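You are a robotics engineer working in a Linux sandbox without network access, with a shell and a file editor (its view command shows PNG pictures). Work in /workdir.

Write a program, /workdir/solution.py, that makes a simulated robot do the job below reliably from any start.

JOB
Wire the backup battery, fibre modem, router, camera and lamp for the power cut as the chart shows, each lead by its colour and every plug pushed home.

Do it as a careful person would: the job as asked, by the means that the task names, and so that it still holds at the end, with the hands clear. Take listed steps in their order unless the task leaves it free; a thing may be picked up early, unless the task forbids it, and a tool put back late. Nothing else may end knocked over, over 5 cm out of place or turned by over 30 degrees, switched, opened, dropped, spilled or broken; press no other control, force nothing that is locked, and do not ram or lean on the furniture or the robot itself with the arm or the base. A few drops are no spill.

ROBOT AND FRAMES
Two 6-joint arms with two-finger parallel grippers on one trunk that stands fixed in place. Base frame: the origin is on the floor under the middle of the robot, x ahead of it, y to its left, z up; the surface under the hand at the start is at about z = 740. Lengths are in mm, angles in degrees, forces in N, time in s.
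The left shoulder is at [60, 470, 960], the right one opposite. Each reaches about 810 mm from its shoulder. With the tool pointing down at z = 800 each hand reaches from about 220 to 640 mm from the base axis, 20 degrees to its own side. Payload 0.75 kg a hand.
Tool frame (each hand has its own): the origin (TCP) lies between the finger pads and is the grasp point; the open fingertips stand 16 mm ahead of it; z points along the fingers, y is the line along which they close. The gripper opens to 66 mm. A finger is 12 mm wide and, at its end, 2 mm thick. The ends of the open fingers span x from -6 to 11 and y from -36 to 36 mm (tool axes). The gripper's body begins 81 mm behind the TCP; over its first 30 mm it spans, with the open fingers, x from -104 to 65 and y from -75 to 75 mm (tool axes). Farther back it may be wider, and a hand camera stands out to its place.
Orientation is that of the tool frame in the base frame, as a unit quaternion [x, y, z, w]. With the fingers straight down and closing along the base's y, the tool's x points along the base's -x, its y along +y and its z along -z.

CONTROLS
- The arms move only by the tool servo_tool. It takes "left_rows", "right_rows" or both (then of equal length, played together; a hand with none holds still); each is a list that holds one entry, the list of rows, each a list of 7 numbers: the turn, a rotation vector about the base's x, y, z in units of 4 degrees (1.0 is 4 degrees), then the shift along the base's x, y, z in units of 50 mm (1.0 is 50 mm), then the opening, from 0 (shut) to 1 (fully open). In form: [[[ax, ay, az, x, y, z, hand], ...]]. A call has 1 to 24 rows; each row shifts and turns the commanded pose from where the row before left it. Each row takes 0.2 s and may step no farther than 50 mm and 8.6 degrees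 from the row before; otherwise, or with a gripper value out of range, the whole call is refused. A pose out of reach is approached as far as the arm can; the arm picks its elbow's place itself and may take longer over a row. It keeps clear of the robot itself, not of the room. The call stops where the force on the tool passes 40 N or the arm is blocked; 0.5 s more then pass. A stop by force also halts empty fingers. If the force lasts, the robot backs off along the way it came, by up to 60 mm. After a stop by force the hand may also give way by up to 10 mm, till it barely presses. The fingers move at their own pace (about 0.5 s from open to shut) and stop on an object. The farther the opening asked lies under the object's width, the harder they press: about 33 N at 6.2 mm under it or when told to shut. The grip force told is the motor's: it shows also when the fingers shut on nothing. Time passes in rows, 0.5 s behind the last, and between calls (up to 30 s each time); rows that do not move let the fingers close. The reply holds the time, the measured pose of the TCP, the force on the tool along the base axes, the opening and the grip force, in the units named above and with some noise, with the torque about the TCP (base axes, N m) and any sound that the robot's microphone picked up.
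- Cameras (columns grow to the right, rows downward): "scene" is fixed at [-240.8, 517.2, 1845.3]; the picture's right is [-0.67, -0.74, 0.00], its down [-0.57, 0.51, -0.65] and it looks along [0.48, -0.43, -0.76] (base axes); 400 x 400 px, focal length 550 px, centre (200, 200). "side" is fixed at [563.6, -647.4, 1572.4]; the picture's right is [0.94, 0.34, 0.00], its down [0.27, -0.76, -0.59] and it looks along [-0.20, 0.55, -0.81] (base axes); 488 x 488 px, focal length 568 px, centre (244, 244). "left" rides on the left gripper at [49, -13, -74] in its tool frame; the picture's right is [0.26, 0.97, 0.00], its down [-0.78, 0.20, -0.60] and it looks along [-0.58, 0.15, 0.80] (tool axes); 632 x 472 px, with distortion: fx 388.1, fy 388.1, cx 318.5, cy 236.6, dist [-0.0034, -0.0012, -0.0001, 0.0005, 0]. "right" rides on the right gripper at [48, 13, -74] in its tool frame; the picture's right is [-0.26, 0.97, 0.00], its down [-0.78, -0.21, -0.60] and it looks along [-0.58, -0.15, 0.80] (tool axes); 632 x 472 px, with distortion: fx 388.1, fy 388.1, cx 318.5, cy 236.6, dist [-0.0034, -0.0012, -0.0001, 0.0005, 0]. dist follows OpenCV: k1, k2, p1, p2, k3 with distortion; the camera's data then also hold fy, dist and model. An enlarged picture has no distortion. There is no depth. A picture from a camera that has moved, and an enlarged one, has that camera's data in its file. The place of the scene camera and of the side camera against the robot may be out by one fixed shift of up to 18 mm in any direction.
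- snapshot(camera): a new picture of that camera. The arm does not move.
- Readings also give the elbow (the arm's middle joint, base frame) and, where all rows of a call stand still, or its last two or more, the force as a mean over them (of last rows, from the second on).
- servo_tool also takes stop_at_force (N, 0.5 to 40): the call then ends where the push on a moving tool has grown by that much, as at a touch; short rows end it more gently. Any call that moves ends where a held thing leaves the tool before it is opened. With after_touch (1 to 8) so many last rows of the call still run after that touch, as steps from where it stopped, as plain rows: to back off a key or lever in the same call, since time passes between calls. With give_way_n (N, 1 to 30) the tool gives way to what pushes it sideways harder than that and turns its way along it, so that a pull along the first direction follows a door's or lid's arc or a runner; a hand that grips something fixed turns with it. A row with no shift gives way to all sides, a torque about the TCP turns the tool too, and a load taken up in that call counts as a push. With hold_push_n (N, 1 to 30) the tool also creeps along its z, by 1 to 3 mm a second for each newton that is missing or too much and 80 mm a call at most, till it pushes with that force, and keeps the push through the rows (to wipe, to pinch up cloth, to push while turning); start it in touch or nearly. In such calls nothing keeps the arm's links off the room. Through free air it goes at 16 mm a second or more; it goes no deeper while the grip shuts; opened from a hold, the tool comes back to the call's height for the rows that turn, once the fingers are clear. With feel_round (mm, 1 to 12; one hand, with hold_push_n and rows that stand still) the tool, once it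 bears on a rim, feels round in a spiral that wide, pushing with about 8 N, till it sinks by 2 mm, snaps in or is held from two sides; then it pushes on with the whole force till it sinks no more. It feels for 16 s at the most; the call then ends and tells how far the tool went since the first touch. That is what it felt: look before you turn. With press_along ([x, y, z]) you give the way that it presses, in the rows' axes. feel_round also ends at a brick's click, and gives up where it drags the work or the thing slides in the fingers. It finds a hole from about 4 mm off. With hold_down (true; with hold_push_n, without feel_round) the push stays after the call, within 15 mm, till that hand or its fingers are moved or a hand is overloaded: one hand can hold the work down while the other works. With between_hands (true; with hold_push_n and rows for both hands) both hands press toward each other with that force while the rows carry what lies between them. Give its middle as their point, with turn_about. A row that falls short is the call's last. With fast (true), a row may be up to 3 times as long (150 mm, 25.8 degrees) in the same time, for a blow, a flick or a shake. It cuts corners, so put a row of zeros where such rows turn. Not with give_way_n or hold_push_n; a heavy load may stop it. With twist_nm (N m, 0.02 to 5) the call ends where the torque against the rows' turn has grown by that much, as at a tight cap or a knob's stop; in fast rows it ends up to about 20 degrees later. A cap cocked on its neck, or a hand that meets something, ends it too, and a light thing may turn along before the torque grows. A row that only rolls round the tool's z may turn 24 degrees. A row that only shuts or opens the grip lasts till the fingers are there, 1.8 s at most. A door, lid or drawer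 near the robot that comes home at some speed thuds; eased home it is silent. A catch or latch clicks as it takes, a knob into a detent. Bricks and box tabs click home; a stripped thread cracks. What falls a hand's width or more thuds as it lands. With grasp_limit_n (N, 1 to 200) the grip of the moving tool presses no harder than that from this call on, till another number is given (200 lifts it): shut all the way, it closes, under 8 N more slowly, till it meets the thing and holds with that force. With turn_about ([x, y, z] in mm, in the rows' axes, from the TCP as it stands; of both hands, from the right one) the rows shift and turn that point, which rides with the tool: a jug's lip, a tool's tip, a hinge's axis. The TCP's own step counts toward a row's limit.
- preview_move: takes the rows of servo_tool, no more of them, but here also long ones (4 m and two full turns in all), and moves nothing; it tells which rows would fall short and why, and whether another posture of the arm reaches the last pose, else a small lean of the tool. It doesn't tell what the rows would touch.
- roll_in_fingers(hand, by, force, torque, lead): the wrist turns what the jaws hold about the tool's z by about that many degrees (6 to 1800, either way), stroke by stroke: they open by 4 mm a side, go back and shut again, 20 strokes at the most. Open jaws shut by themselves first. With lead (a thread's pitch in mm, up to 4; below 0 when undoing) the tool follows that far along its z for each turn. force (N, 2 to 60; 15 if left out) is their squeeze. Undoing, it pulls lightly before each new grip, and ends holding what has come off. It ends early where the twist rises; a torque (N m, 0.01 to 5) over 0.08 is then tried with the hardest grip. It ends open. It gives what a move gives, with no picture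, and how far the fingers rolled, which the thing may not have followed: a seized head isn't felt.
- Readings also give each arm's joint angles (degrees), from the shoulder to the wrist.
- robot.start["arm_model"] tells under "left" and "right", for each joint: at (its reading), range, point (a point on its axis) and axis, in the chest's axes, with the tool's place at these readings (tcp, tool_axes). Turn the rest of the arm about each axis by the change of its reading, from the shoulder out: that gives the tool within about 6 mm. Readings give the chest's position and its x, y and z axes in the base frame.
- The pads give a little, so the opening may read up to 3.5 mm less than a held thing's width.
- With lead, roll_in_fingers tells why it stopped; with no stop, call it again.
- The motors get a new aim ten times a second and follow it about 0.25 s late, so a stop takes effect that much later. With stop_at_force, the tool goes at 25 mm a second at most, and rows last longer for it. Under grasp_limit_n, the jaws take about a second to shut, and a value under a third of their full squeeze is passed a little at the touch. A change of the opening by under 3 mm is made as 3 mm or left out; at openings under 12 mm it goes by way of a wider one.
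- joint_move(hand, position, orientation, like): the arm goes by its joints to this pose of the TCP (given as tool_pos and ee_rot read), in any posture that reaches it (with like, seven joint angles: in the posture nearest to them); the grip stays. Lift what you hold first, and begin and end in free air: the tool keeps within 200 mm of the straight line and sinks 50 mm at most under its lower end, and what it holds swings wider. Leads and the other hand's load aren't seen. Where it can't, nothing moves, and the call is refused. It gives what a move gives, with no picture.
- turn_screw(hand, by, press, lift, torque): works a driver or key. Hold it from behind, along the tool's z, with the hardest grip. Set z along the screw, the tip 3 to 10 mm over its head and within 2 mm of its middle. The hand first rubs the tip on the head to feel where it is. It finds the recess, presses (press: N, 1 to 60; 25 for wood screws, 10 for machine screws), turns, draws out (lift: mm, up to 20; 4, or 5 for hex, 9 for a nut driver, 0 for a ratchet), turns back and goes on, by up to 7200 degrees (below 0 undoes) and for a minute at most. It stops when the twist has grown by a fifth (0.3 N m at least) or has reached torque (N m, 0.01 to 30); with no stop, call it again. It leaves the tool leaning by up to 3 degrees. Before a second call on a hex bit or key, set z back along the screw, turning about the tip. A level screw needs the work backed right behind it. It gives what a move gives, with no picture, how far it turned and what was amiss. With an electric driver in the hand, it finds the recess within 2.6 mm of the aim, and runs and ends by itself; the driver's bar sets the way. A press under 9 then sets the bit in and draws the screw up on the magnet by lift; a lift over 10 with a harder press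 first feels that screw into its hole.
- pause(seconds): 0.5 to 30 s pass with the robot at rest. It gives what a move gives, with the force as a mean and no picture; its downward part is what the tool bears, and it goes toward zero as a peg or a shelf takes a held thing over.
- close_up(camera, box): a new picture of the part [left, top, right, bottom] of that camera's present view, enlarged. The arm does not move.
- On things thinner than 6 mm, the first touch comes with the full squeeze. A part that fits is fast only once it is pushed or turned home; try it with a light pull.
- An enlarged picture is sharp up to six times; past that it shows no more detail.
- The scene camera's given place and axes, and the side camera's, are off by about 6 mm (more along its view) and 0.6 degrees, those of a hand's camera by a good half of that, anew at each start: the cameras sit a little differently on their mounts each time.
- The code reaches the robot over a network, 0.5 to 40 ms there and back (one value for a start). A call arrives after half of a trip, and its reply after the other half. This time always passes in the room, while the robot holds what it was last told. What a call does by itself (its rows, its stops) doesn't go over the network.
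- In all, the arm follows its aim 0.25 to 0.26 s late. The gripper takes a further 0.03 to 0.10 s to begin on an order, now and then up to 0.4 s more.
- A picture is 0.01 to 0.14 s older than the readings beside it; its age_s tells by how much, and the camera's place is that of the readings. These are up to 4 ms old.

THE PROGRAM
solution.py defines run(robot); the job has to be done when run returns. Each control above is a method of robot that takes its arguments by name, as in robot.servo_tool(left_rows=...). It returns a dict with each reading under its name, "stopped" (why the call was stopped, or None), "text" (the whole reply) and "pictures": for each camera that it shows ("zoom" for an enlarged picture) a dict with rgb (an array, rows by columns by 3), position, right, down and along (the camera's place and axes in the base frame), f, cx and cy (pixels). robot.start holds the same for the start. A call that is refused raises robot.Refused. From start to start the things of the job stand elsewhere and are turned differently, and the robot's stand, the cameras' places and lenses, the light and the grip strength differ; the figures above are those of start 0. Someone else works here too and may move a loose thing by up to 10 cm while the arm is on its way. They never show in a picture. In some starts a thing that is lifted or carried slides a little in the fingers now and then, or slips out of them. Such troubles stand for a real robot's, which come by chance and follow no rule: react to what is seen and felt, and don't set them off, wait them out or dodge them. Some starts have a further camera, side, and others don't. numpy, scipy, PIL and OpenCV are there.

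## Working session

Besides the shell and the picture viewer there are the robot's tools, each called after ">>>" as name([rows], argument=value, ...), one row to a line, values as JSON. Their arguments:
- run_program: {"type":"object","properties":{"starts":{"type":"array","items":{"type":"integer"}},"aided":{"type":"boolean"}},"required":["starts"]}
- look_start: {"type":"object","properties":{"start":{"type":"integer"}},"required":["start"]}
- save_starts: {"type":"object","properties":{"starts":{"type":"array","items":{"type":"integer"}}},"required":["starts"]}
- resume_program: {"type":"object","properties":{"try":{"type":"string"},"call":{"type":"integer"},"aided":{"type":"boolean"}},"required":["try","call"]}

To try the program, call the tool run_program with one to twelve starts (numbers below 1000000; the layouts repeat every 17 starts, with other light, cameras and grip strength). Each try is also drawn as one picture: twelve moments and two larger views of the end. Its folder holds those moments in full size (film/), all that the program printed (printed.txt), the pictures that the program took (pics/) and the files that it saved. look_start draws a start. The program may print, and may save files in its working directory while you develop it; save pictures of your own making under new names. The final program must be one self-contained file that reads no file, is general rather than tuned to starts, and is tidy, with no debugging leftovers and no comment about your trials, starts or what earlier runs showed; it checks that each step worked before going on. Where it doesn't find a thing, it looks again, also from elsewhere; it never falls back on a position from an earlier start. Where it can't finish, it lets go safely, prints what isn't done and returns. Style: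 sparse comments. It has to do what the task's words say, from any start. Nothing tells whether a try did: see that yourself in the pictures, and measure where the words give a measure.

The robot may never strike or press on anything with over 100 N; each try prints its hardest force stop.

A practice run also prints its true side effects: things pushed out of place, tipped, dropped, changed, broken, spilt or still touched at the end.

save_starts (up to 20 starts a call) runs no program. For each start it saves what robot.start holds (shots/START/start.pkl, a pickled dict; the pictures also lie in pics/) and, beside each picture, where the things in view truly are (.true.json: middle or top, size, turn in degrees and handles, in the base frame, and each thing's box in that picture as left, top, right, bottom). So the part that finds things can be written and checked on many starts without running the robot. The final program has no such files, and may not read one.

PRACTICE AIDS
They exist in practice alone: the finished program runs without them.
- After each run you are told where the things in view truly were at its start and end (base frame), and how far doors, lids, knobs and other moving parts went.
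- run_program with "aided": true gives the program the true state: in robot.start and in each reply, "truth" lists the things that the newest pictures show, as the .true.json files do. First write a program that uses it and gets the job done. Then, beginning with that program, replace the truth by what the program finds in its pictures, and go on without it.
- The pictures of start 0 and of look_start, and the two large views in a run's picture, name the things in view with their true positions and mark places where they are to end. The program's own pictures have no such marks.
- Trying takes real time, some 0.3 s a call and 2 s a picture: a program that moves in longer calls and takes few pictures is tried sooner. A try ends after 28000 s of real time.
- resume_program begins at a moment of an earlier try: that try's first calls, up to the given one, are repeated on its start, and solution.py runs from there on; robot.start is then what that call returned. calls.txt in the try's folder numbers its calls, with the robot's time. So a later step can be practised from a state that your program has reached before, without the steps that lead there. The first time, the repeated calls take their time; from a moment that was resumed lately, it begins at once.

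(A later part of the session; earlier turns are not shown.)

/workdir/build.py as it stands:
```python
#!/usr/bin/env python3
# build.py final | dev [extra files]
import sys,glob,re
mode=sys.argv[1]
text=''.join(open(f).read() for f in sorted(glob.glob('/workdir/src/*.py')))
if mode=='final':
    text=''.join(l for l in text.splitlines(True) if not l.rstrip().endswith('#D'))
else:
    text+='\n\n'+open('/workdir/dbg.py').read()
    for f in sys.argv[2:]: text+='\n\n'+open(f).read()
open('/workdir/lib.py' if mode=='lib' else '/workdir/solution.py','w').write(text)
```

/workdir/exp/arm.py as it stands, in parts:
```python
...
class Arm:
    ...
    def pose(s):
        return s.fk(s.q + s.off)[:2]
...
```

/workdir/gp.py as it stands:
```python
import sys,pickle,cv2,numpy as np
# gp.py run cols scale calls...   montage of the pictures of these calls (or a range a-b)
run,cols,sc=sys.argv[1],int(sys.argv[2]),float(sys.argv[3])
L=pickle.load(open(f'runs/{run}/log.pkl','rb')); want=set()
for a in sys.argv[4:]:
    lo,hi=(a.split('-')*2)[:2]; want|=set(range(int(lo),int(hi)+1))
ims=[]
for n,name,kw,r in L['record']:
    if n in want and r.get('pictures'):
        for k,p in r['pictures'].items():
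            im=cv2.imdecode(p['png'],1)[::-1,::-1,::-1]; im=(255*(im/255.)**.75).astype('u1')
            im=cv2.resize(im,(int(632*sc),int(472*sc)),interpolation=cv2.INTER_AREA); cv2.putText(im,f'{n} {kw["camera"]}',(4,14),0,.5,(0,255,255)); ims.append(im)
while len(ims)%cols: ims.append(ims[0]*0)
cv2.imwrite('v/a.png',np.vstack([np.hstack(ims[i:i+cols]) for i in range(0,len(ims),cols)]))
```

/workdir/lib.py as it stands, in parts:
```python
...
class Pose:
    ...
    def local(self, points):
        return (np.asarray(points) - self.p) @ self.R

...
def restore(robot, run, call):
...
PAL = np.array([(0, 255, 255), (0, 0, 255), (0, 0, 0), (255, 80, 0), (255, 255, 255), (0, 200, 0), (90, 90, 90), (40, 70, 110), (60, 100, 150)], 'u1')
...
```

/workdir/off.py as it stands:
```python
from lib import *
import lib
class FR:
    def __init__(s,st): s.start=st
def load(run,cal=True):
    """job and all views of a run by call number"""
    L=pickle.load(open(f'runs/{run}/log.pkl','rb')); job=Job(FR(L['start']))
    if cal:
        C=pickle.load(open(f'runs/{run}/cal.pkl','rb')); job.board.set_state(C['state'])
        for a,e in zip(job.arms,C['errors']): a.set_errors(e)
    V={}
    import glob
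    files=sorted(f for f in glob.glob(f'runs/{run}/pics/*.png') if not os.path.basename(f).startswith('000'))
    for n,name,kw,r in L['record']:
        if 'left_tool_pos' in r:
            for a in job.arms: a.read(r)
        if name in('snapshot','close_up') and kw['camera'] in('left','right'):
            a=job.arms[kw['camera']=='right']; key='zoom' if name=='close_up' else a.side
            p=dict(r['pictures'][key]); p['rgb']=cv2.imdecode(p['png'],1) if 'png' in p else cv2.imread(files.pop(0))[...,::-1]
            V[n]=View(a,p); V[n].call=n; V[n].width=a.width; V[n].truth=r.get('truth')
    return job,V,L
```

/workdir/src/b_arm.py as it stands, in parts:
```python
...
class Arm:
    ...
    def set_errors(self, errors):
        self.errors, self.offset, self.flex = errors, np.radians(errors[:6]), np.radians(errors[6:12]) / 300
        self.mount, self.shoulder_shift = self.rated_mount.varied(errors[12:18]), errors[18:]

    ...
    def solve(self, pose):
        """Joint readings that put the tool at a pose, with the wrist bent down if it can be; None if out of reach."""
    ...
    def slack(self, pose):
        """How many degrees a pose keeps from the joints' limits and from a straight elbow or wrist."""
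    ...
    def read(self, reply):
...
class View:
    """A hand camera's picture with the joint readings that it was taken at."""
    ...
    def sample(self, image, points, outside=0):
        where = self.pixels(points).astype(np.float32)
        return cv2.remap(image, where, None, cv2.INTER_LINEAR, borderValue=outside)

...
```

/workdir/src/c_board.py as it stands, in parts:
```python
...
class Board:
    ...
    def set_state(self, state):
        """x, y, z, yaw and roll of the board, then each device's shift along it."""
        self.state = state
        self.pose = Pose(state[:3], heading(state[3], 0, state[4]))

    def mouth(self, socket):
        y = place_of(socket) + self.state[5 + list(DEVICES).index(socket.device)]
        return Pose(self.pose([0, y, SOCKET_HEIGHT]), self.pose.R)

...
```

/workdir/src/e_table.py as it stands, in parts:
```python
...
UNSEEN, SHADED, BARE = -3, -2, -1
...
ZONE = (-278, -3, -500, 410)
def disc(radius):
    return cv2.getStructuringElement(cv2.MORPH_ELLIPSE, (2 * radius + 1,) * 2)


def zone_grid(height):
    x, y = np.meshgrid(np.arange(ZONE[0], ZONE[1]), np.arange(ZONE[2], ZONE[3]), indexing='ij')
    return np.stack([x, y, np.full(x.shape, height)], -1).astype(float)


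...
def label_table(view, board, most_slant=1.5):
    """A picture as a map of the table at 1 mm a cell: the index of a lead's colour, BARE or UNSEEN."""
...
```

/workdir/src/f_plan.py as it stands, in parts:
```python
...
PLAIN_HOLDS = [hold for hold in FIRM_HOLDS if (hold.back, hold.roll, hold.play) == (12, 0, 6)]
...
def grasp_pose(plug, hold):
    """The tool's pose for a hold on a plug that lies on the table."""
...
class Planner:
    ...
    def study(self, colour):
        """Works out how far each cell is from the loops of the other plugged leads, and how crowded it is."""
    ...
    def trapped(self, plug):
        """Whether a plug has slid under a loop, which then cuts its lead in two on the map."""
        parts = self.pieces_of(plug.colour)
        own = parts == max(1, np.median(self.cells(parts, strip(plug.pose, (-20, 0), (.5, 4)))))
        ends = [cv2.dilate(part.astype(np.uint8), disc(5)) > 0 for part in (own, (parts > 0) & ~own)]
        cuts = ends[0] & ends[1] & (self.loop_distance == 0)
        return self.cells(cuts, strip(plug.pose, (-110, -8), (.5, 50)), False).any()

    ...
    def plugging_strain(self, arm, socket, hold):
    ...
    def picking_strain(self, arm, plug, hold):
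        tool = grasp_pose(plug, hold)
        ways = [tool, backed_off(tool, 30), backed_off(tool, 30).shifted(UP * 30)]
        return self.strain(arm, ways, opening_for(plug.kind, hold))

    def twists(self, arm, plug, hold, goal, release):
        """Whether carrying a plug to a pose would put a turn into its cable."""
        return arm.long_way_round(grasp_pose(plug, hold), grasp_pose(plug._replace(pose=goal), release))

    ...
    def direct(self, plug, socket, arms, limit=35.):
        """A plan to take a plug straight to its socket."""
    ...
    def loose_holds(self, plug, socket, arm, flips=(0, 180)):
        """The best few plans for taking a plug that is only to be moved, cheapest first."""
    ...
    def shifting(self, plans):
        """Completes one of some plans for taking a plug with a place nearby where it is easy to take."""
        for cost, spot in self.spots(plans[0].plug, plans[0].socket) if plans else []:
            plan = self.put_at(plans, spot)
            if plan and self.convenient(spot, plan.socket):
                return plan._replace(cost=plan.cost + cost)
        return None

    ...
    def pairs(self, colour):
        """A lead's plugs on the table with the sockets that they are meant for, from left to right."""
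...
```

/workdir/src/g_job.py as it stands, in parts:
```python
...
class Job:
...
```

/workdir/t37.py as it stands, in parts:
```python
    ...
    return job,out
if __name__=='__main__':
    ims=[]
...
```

View /workdir/v/a.png

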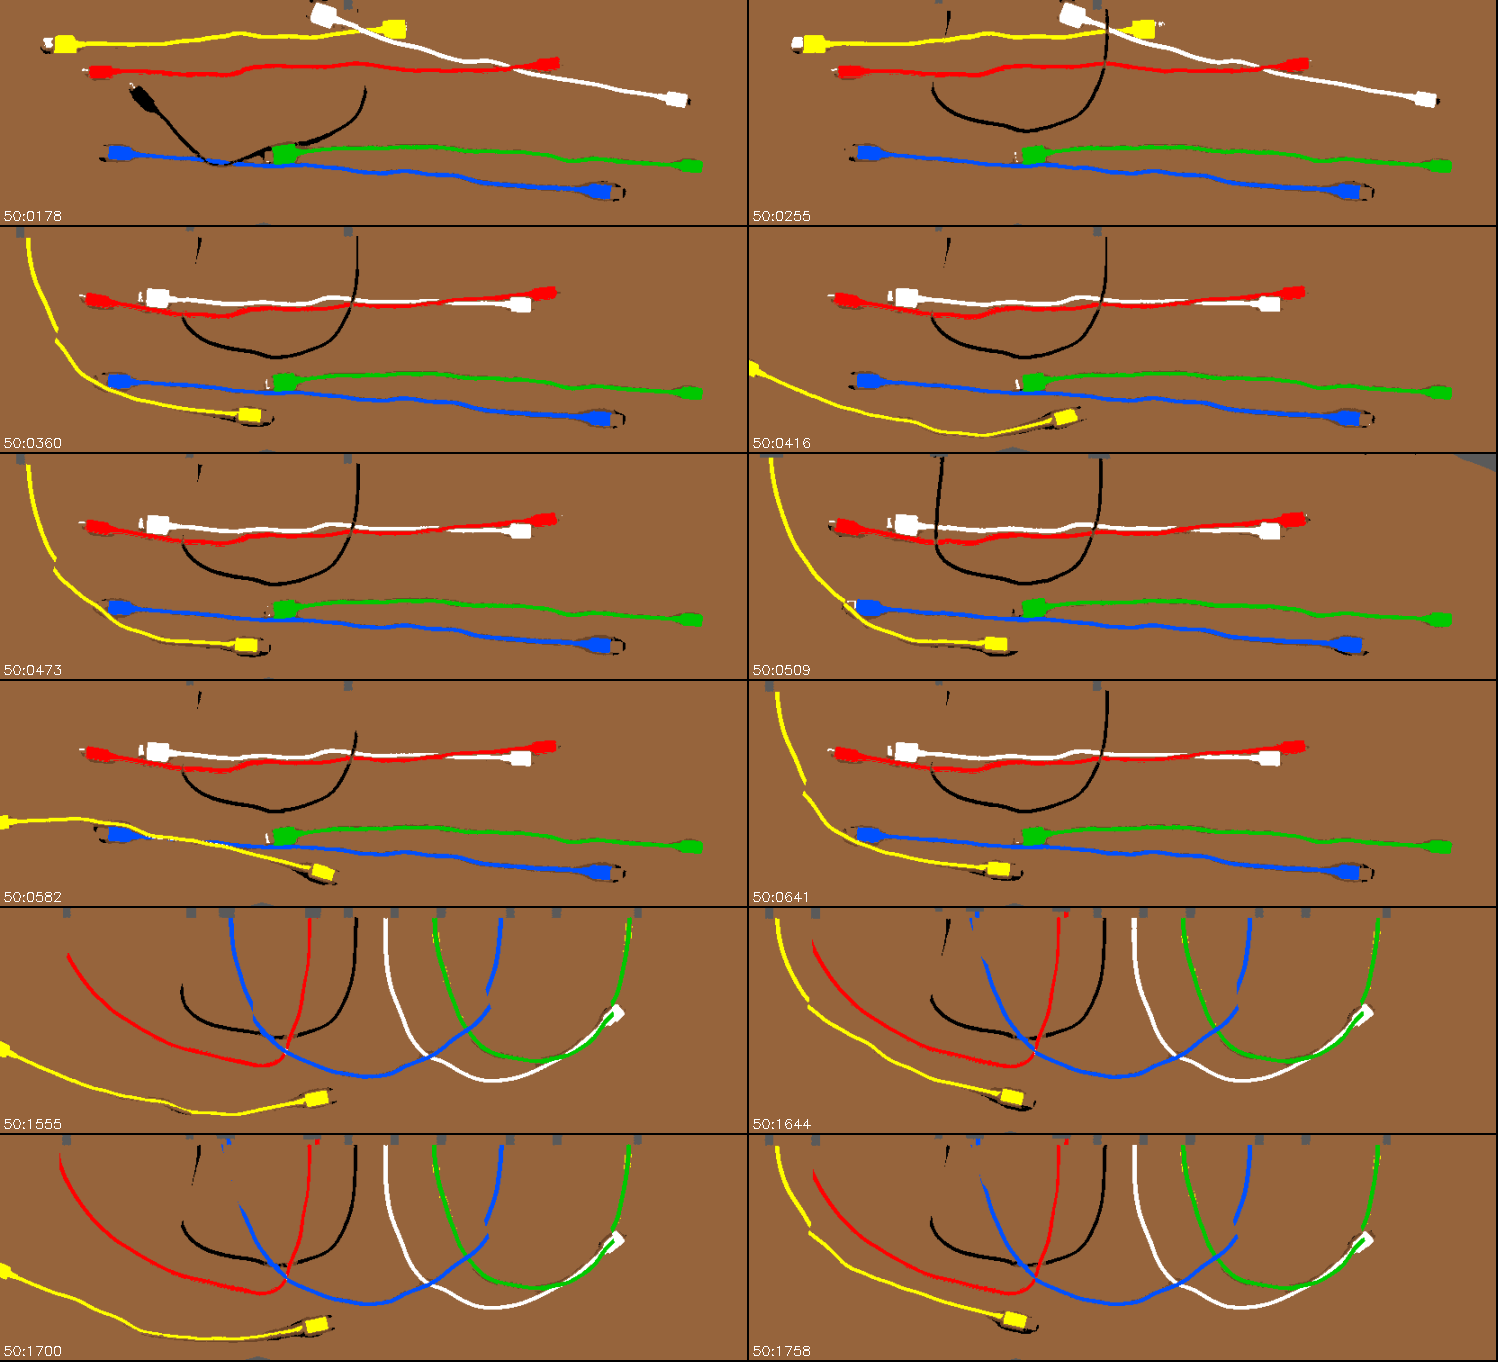

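```bash
cd /workdir && ./build.py lib && cat > t43.py <<'E'
from off import *
class R:
    start=None; calls=0
job,_=restore(R(),sys.argv[1],int(sys.argv[2])); pl=job.planner; B=job.board.pose; colour=sys.argv[3]
pl.study(colour); pairs=pl.pairs(colour); print(B.p,[(B.local(p.pose.p),p.pose.yaw,s.device) for p,s in pairs], pl.on_top)
plug,socket=pairs[0]
print('trapped',pl.trapped(plug))
for arm in job.arms:
    print(arm.side)
    for hold in PLAIN_HOLDS:
        print('  ',tuple(hold),'plug %.1f pick %.1f'%(pl.plugging_strain(arm,socket,hold),pl.picking_strain(arm,plug,hold)),'slack %.0f'%arm.slack(grasp_pose(plug,hold)),arm.solve(grasp_pose(plug,hold)) is not None and np.degrees(arm.solve(grasp_pose(plug,hold))).round(), arm.solve(grasp_pose(plug,hold)) is not None and pl.plugging_strain(arm,socket,hold)<99 and pl.twists(arm,plug,hold,job.board.mouth(socket),hold))
    L=pl.loose_holds(plug,socket,arm); print([(round(p.cost),*p.hold) for p in L]); s=pl.shifting(L); print('shift',s and (s.cost,s.hold,B.local(s.spot.p),s.spot.yaw))
    d=pl.direct(plug,socket,[arm],99); print('direct',d and (d.cost,d.hold))
print(np.degrees(job.arms[0].limits))
E
timeout 300 python3 t43.py 031_start50 360 yellow; timeout 300 python3 t43.py 031_start50 473 yellow | grep -v "^   "; grep "lead yellow" runs/031_start49/dbg.txt
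```

```text
[535.24 -93.3  737.82] [(array([-213.2 ,   80.56,    6.  ]), np.float64(-96.02147747728847), 'ROUTER')] yellow
trapped False
left
   (12, 25, 0, 0.7, 0, 6) plug 1.8 pick 0.0 slack 25 [ 54.  42.  90.  34.  31. -63.] False
   (12, 20, 0, 0.7, 0, 6) plug 4.3 pick 0.0 slack 25 [ 55.  43.  87.  24.  35. -53.] False
   (12, 30, 0, 0.7, 0, 6) plug 1.5 pick 0.0 slack 21 [ 52.  41.  94.  47.  27. -76.] False
   (12, 15, 0, 0.7, 0, 6) plug inf pick 0.0 slack 23 [ 56.  45.  82.  17.  41. -45.] False
   (12, 35, 0, 0.7, 0, 6) plug 1.1 pick 0.0 slack 20 [ 51.  41.  97.  61.  26. -91.] False
   (12, 40, 0, 0.7, 0, 6) plug 0.7 pick 0.0 slack 21 [  49.   41.  100.   76.   27. -106.] False
   (12, 45, 0, 0.7, 0, 6) plug 0.3 pick 0.0 slack 23 [  48.   42.  102.   89.   29. -120.] False
[(112, 12, 10, 0, 4.3, 0, 6), (113, 12, 30, 0, 4.3, 0, 6), (115, 12, 10, 0, 4.3, 0, 3), (116, 12, 30, 0, 4.3, 0, 3), (118, 12, -10, 0, 4.3, 0, 6), (119, 18, 10, 0, 0.7, 0, 6), (120, 12, 10, 0, 4.3, 180, 6), (121, 12, -10, 0, 4.3, 0, 3)]
shift (np.float64(121.88787955855176), Hold(back=12, pitch=10, roll=0, rise=4.3, flip=0, play=6), array([-130.,  220.,    6.]), np.float64(-90.02145075390719))
direct None
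right
   (12, 25, 0, 0.7, 0, 6) plug inf pick inf slack -90 False False
   (12, 20, 0, 0.7, 0, 6) plug inf pick inf slack -5 [ 62.  73.  26.  -4.  99. 157.] False
   (12, 30, 0, 0.7, 0, 6) plug inf pick inf slack -90 False False
   (12, 15, 0, 0.7, 0, 6) plug inf pick 8.2 slack 4 [ 62.  64.  42.  -2.  86. 157.] False
   (12, 35, 0, 0.7, 0, 6) plug inf pick inf slack -90 False False
   (12, 40, 0, 0.7, 0, 6) plug inf pick inf slack -90 False False
   (12, 45, 0, 0.7, 0, 6) plug inf pick inf slack -90 False False
[(114, 12, 10, 0, 4.3, 0, 6), (114, 12, -10, 0, 4.3, 0, 6), (117, 12, 10, 0, 4.3, 0, 3), (117, 12, -10, 0, 4.3, 0, 3), (118, 12, 10, 0, 4.3, 180, 6), (119, 12, 30, 0, 4.3, 180, 6), (123, 18, 10, 0, 0.7, 0, 6), (125, 12, -10, 0, 4.3, 180, 6)]
shift (np.float64(136.17093183579468), Hold(back=12, pitch=30, roll=0, rise=4.3, flip=180, play=6), array([-145.,  180.,    6.]), np.float64(-90.02145075390719))
direct None
[[-175.  175.]
 [-104.   70.]
 [   2.  178.]
 [-175.  175.]
 [-105.  126.]
 [-175.  175.]]
[535.24 -93.3  737.82] [(array([-217.2 ,   84.56,    6.  ]), np.float64(-96.02147747728847), 'ROUTER')] yellow
trapped False
left
[(12, 12, 10, 0, 4.3, 0, 6), (13, 12, 30, 0, 4.3, 0, 6), (14, 42, 10, 0, 0, 0, 6), (15, 12, 10, 0, 4.3, 0, 3), (15, 42, 30, 0, 0, 0, 6), (16, 12, 30, 0, 4.3, 0, 3), (16, 42, -10, 0, 0, 0, 6), (16, 12, -10, 0, 4.3, 0, 6)]
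shift (np.float64(21.628493832996412), Hold(back=12, pitch=10, roll=0, rise=4.3, flip=0, play=6), array([-130.,  220.,    6.]), np.float64(-90.02145075390719))
direct (np.float64(23.0), Hold(back=16, pitch=25, roll=0, rise=0.7, flip=0, play=6))
right
[(14, 12, -10, 0, 4.3, 0, 6), (15, 12, 10, 0, 4.3, 0, 6), (16, 42, -10, 0, 0, 0, 6), (17, 12, -10, 0, 4.3, 0, 3), (18, 12, 10, 0, 4.3, 0, 3), (18, 12, 10, 0, 4.3, 180, 6), (19, 12, 30, 0, 4.3, 180, 6), (25, 42, 10, 15, 0, 0, 6)]
shift (np.float64(35.91925426864762), Hold(back=12, pitch=30, roll=0, rise=4.3, flip=180, play=6), array([-145.,  180.,    6.]), np.float64(-90.02145075390719))
direct None
[[-175.  175.]
 [-104.   70.]
 [   2.  178.]
 [-175.  175.]
 [-105.  126.]
 [-175.  175.]]
   lead yellow 0 [(0.9, 'network', -114.0, 361.0, 96), (0.7, 'network', -54.0, -23.0, -78)]
   lead yellow 0 []
   lead yellow 1 []
   lead yellow 2 [(0.78, 'network', -76.0, 39.0, -66)]
```

```bash
cd /workdir && cat > t44.py <<'E'
from off import *
class R:
    start=None; calls=0
ims=[]
for a in sys.argv[1:]:
    run,c,colour,x,y=a.split(':'); x,y=int(x)-ZONE[0],int(y)-ZONE[2]
    job,_=restore(R(),run,int(c)); pl=job.planner; pl.study(colour)
    im=PAL[pl.labels].copy(); im[pl.loop_distance==0]=(255,0,255); im=np.pad(im,((50,50),(50,50),(0,0)))
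    ims.append(cv2.resize(im[x:x+100,y:y+100][::-1,::-1],None,fx=4,fy=4,interpolation=0))
cv2.imwrite('v/b.png',np.hstack(ims))
E
python3 t44.py 031_start50:360:yellow:-213:90 031_start50:473:yellow:-213:90 031_start50:1644:yellow:-215:76 031_start49:307:yellow:-76:45; python3 - <<'E'
import subprocess
subprocess.run('python3 gp.py 031_start50 4 .62 349 351 353 476',shell=True,cwd='/workdir')
E
sed -n 345,360p runs/031_start50/calls.txt | cut -c1-80
```

```text
345 548.2 s close_up
346 551.6 s servo_tool
347 551.6 s snapshot
348 554.1 s servo_tool
349 554.2 s snapshot
350 556.7 s servo_tool
351 556.8 s snapshot
352 559.3 s servo_tool
353 561.6 s servo_tool
354 561.6 s snapshot
355 563.4 s servo_tool
356 563.4 s snapshot
357 566.0 s servo_tool
358 566.0 s snapshot
359 568.5 s servo_tool
360 568.5 s snapshot
```

View /workdir/v/b.png

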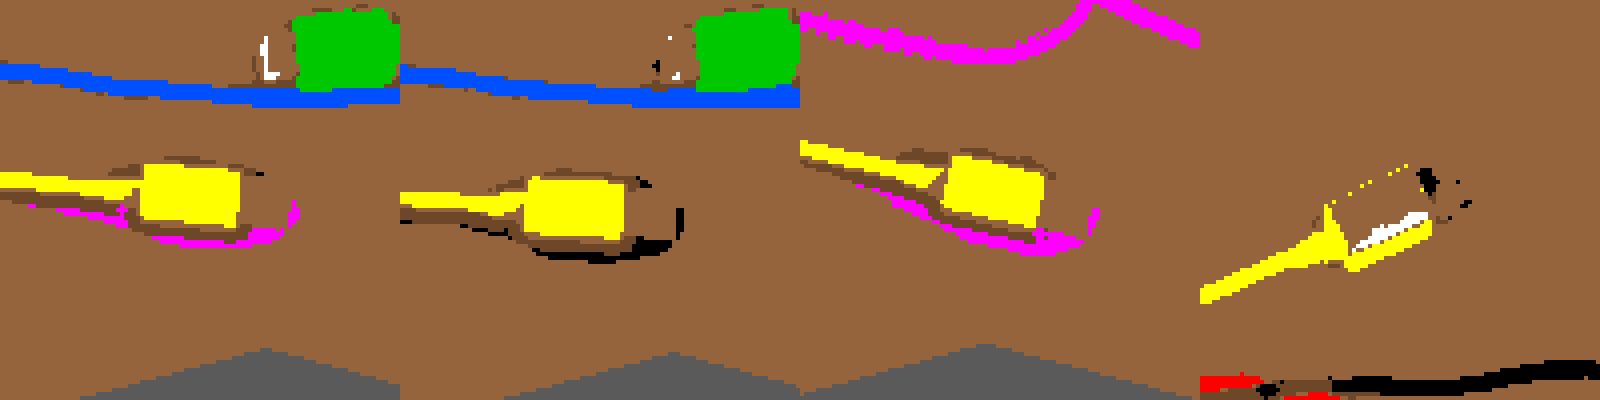

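```bash
cd /workdir && cat > t45.py <<'E'
from off import *
def some(run,want):
    L=pickle.load(open(f'runs/{run}/log.pkl','rb')); job=Job(FR(L['start']))
    C=pickle.load(open(f'runs/{run}/cal.pkl','rb')); job.board.set_state(C['state'])
    for a,e in zip(job.arms,C['errors']): a.set_errors(e)
    V={}; last=None
    for n,name,kw,r in L['record']:
        if 'left_tool_pos' in r: last=r
        if name in('snapshot','close_up') and want(n,name):
            for a in job.arms: a.read(last)
            a=job.arms[kw['camera']=='right']; p=dict(r['pictures']['zoom' if name=='close_up' else a.side]); p['rgb']=cv2.imdecode(p['png'],1); V[n]=View(a,p)
    return job,V
if __name__=='__main__':
    rows=[]
    for a in sys.argv[1:]:
        run,lo,hi,x,y=a.split(':'); x,y=int(x),int(y)
        job,V=some(run,lambda n,name:int(lo)<=n<=int(hi)); P=job.board.pose([x,y,5])
        v=min(V.values(),key=lambda v:np.linalg.norm(v.camera.p-P)); rgb=v.sample(v.rgb,job.board.pose(zone_grid(5))); lab=label_table(v,job.board)
        x-=ZONE[0]; y-=ZONE[2]
        cut=lambda im:cv2.resize(np.pad(im,((60,60),(60,60),(0,0)))[x+10:x+110,y:y+120][::-1,::-1],None,fx=4,fy=4,interpolation=0)
        rows.append(np.vstack([cut(rgb[...,::-1]),cut(PAL[lab])]))
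        print(run,v.wood,'centre',rgb[x-2:x+3,y-2:y+3].reshape(-1,3).mean(0))
        n,L=cv2.connectedComponents((lab==2).astype('u1'))
        for k in range(1,n):
            m=L==k
            if m.sum()>40: print('  black piece',m.sum(),np.argwhere(m).mean(0)+ZONE[0::2],rgb[m].mean(0),np.percentile((rgb[m][:,0]+8.)/(rgb[m][:,2]+8.),[10,50,90]))
    cv2.imwrite('v/b.png',np.hstack(rows))
E
timeout 300 python3 t45.py 031_start50:346:360:-213:90 031_start49:292:307:-76:45 031_start49:308:322:-76:45
```

```text
031_start50 97.0 centre [220.08 178.4   24.84]
  black piece 75 [-223.51   82.96] [26.96  9.48  2.72] [2.55 3.3  3.7 ]
  black piece 548 [-135.64  110.64] [29.59 16.2   8.52] [1.47 2.41 3.  ]
  black piece 351 [-48.09 170.2 ] [28.12 16.52 10.25] [1.37 1.88 2.93]
031_start49 120.0 centre [254.64 254.6  148.56]
  black piece 744 [-121.31  -10.2 ] [31.25 20.8  15.19] [1.14 1.55 2.5 ]
031_start49 130.0 centre [254.8  254.84 145.76]
  black piece 413 [-144.9   210.34] [21.77 12.58  6.58] [1.14 2.09 3.06]
  black piece 146 [-127.68  126.08] [30.55 18.29 13.96] [1.14 1.46 3.92]
  black piece 435 [-122.31   43.44] [34.33 22.06 16.5 ] [1.1  1.57 2.58]
  black piece 102 [-72.6   32.36] [85.18 71.57 57.9 ] [1.29 1.33 1.81]
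```

View /workdir/v/b.png

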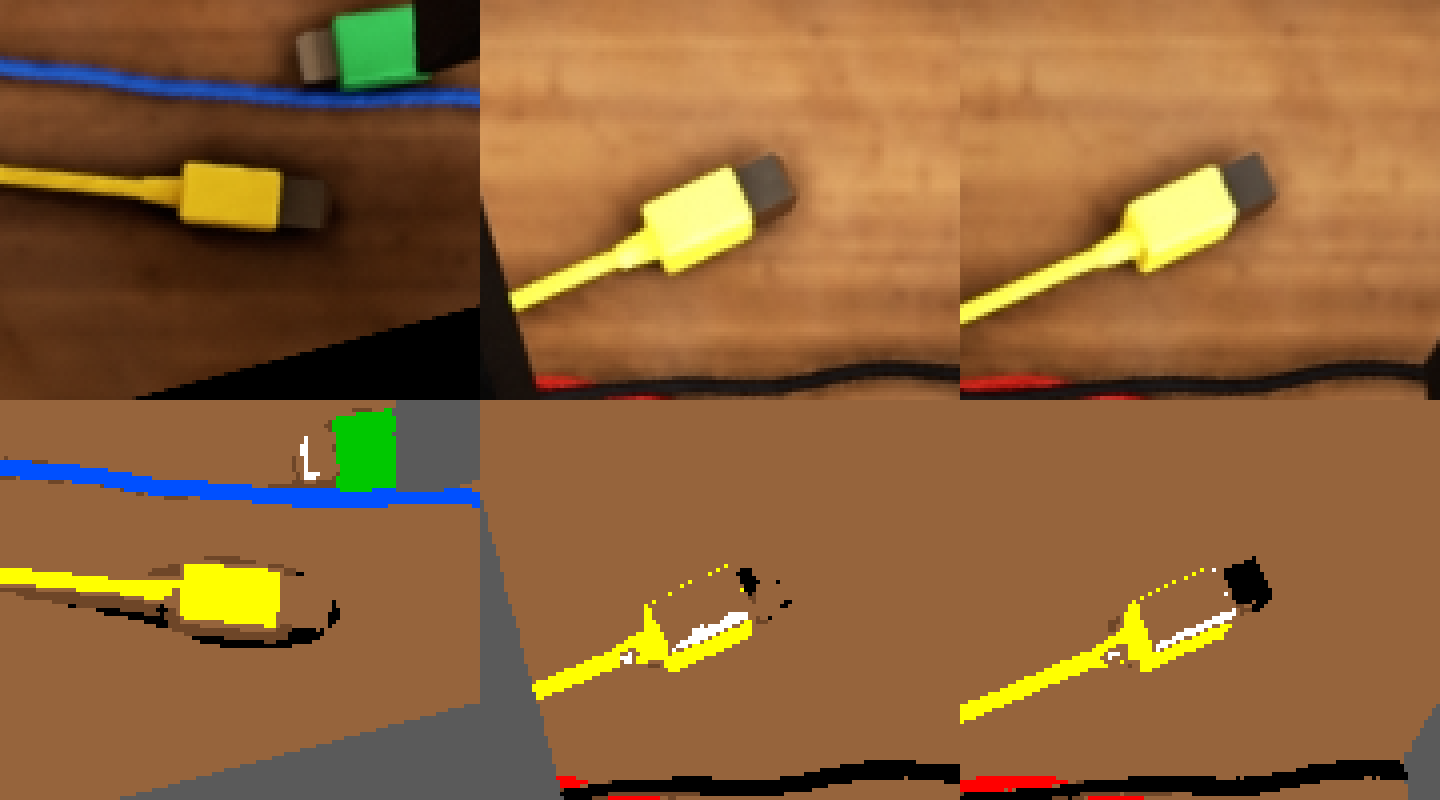

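```bash
cd /workdir && cat > t46.py <<'E'
from t45 import *
crops=[]
for run in sys.argv[1:]:
    job,V=some(run,lambda n,name:name=='snapshot' and n>70 and n%3==0 and n<1100); H=np.zeros(13,int); mine=[]
    for n,v in V.items():
        rgb=v.sample(v.rgb,job.board.pose(zone_grid(5))).astype(np.float32); lab=label_table(v,job.board)
        sat=(rgb[...,:2].min(-1)>=248)&(lab!=UNSEEN); sat[-30:]=False
        H+=np.bincount((rgb[sat][:,2]//20).astype(int),minlength=13)
        black=lab==2; ratio=np.where(black,(rgb[...,0]+8)/(rgb[...,2]+8),9).astype(np.float32)
        near=cv2.dilate(((lab>=0)&~black).astype('u1'),disc(11))>0
        flip=black&near&(cv2.erode(ratio,disc(3))>2.3)
        k,L,S,Cn=cv2.connectedComponentsWithStats(flip.astype('u1'))
        for i in range(1,k):
            if S[i,4]>25:
                y,x=Cn[i].astype(int); a=(255*(rgb/255)**.6).astype('u1')[...,::-1]; b=a.copy(); b[flip]=(255,0,255)
                cut=lambda im:cv2.resize(np.pad(im,((30,30),(40,40),(0,0)))[x:x+60,y:y+80][::-1,::-1],None,fx=2,fy=2,interpolation=0)
                mine.append((S[i,4],np.vstack([cut(a),cut(b)])))
    mine.sort(key=lambda m:-m[0]); crops+=[m[1] for m in mine[:6:2]]
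    print(run,len(V),len(mine),H); del V,job
crops+=[crops[0]*0]*(-len(crops)%10)
cv2.imwrite('v/b.png',np.vstack([np.hstack(crops[i:i+10]) for i in range(0,len(crops),10)]))
E
timeout 560 python3 t46.py $(cd runs; ls -d 031_* 029_start4* 025_start3[468] 025_start4[56])
```

```text
025_start34 46 3 [   0    0  365  797   16    0    0    0    0    0    0   46 5328]
025_start36 45 4 [   0    0    6  606   22    0    0    0    0    2   10  137 2583]
025_start38 38 4 [   0    0  815 1344   81    1    0    0    0    0    0  162 5428]
025_start45 44 2 [   0    0  597 3061  553    6    1    1    0    3    5  297 9263]
025_start46 48 5 [   0    0  168  209  190    7    0    0    0    0    0  762 7623]
029_start40 45 9 [   0    0  264 1826  340  350   24    0    2    0    3   28 9709]
029_start41 40 6 [   0    0   11  791   65    0    0    0    0    0    0    2 6906]
029_start42 37 3 [   0    0  297  943  401   17    0    0    0    0    0  663 6563]
029_start43 37 2 [   0    0  165  925  176   16    0    0    0    0    0   11 9589]
029_start44 39 4 [   0    0   21  704  439  549  382   41    0    0    0   37 2424]
031_start48 47 3 [   0    0    4  429  348   28    0    0    0    0    0    0 4214]
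031_start49 53 7 [    0     0   233   907   906   905   729   480    66     6     0    58 10718]
031_start50 48 10 [   0    0    3  132   57    0    0    0    1    1    3   98 5634]
031_start51 46 0 [   0    0  140 1239  404   62    7    2    4    4    4   19 9298]
031_start52 45 0 [   0    0   60  452  199    5    0    0    0    0    0  281 3448]
031_start53 40 2 [   0    0  169 1809  264    4    2    7   10   21   18  248 9436]
```

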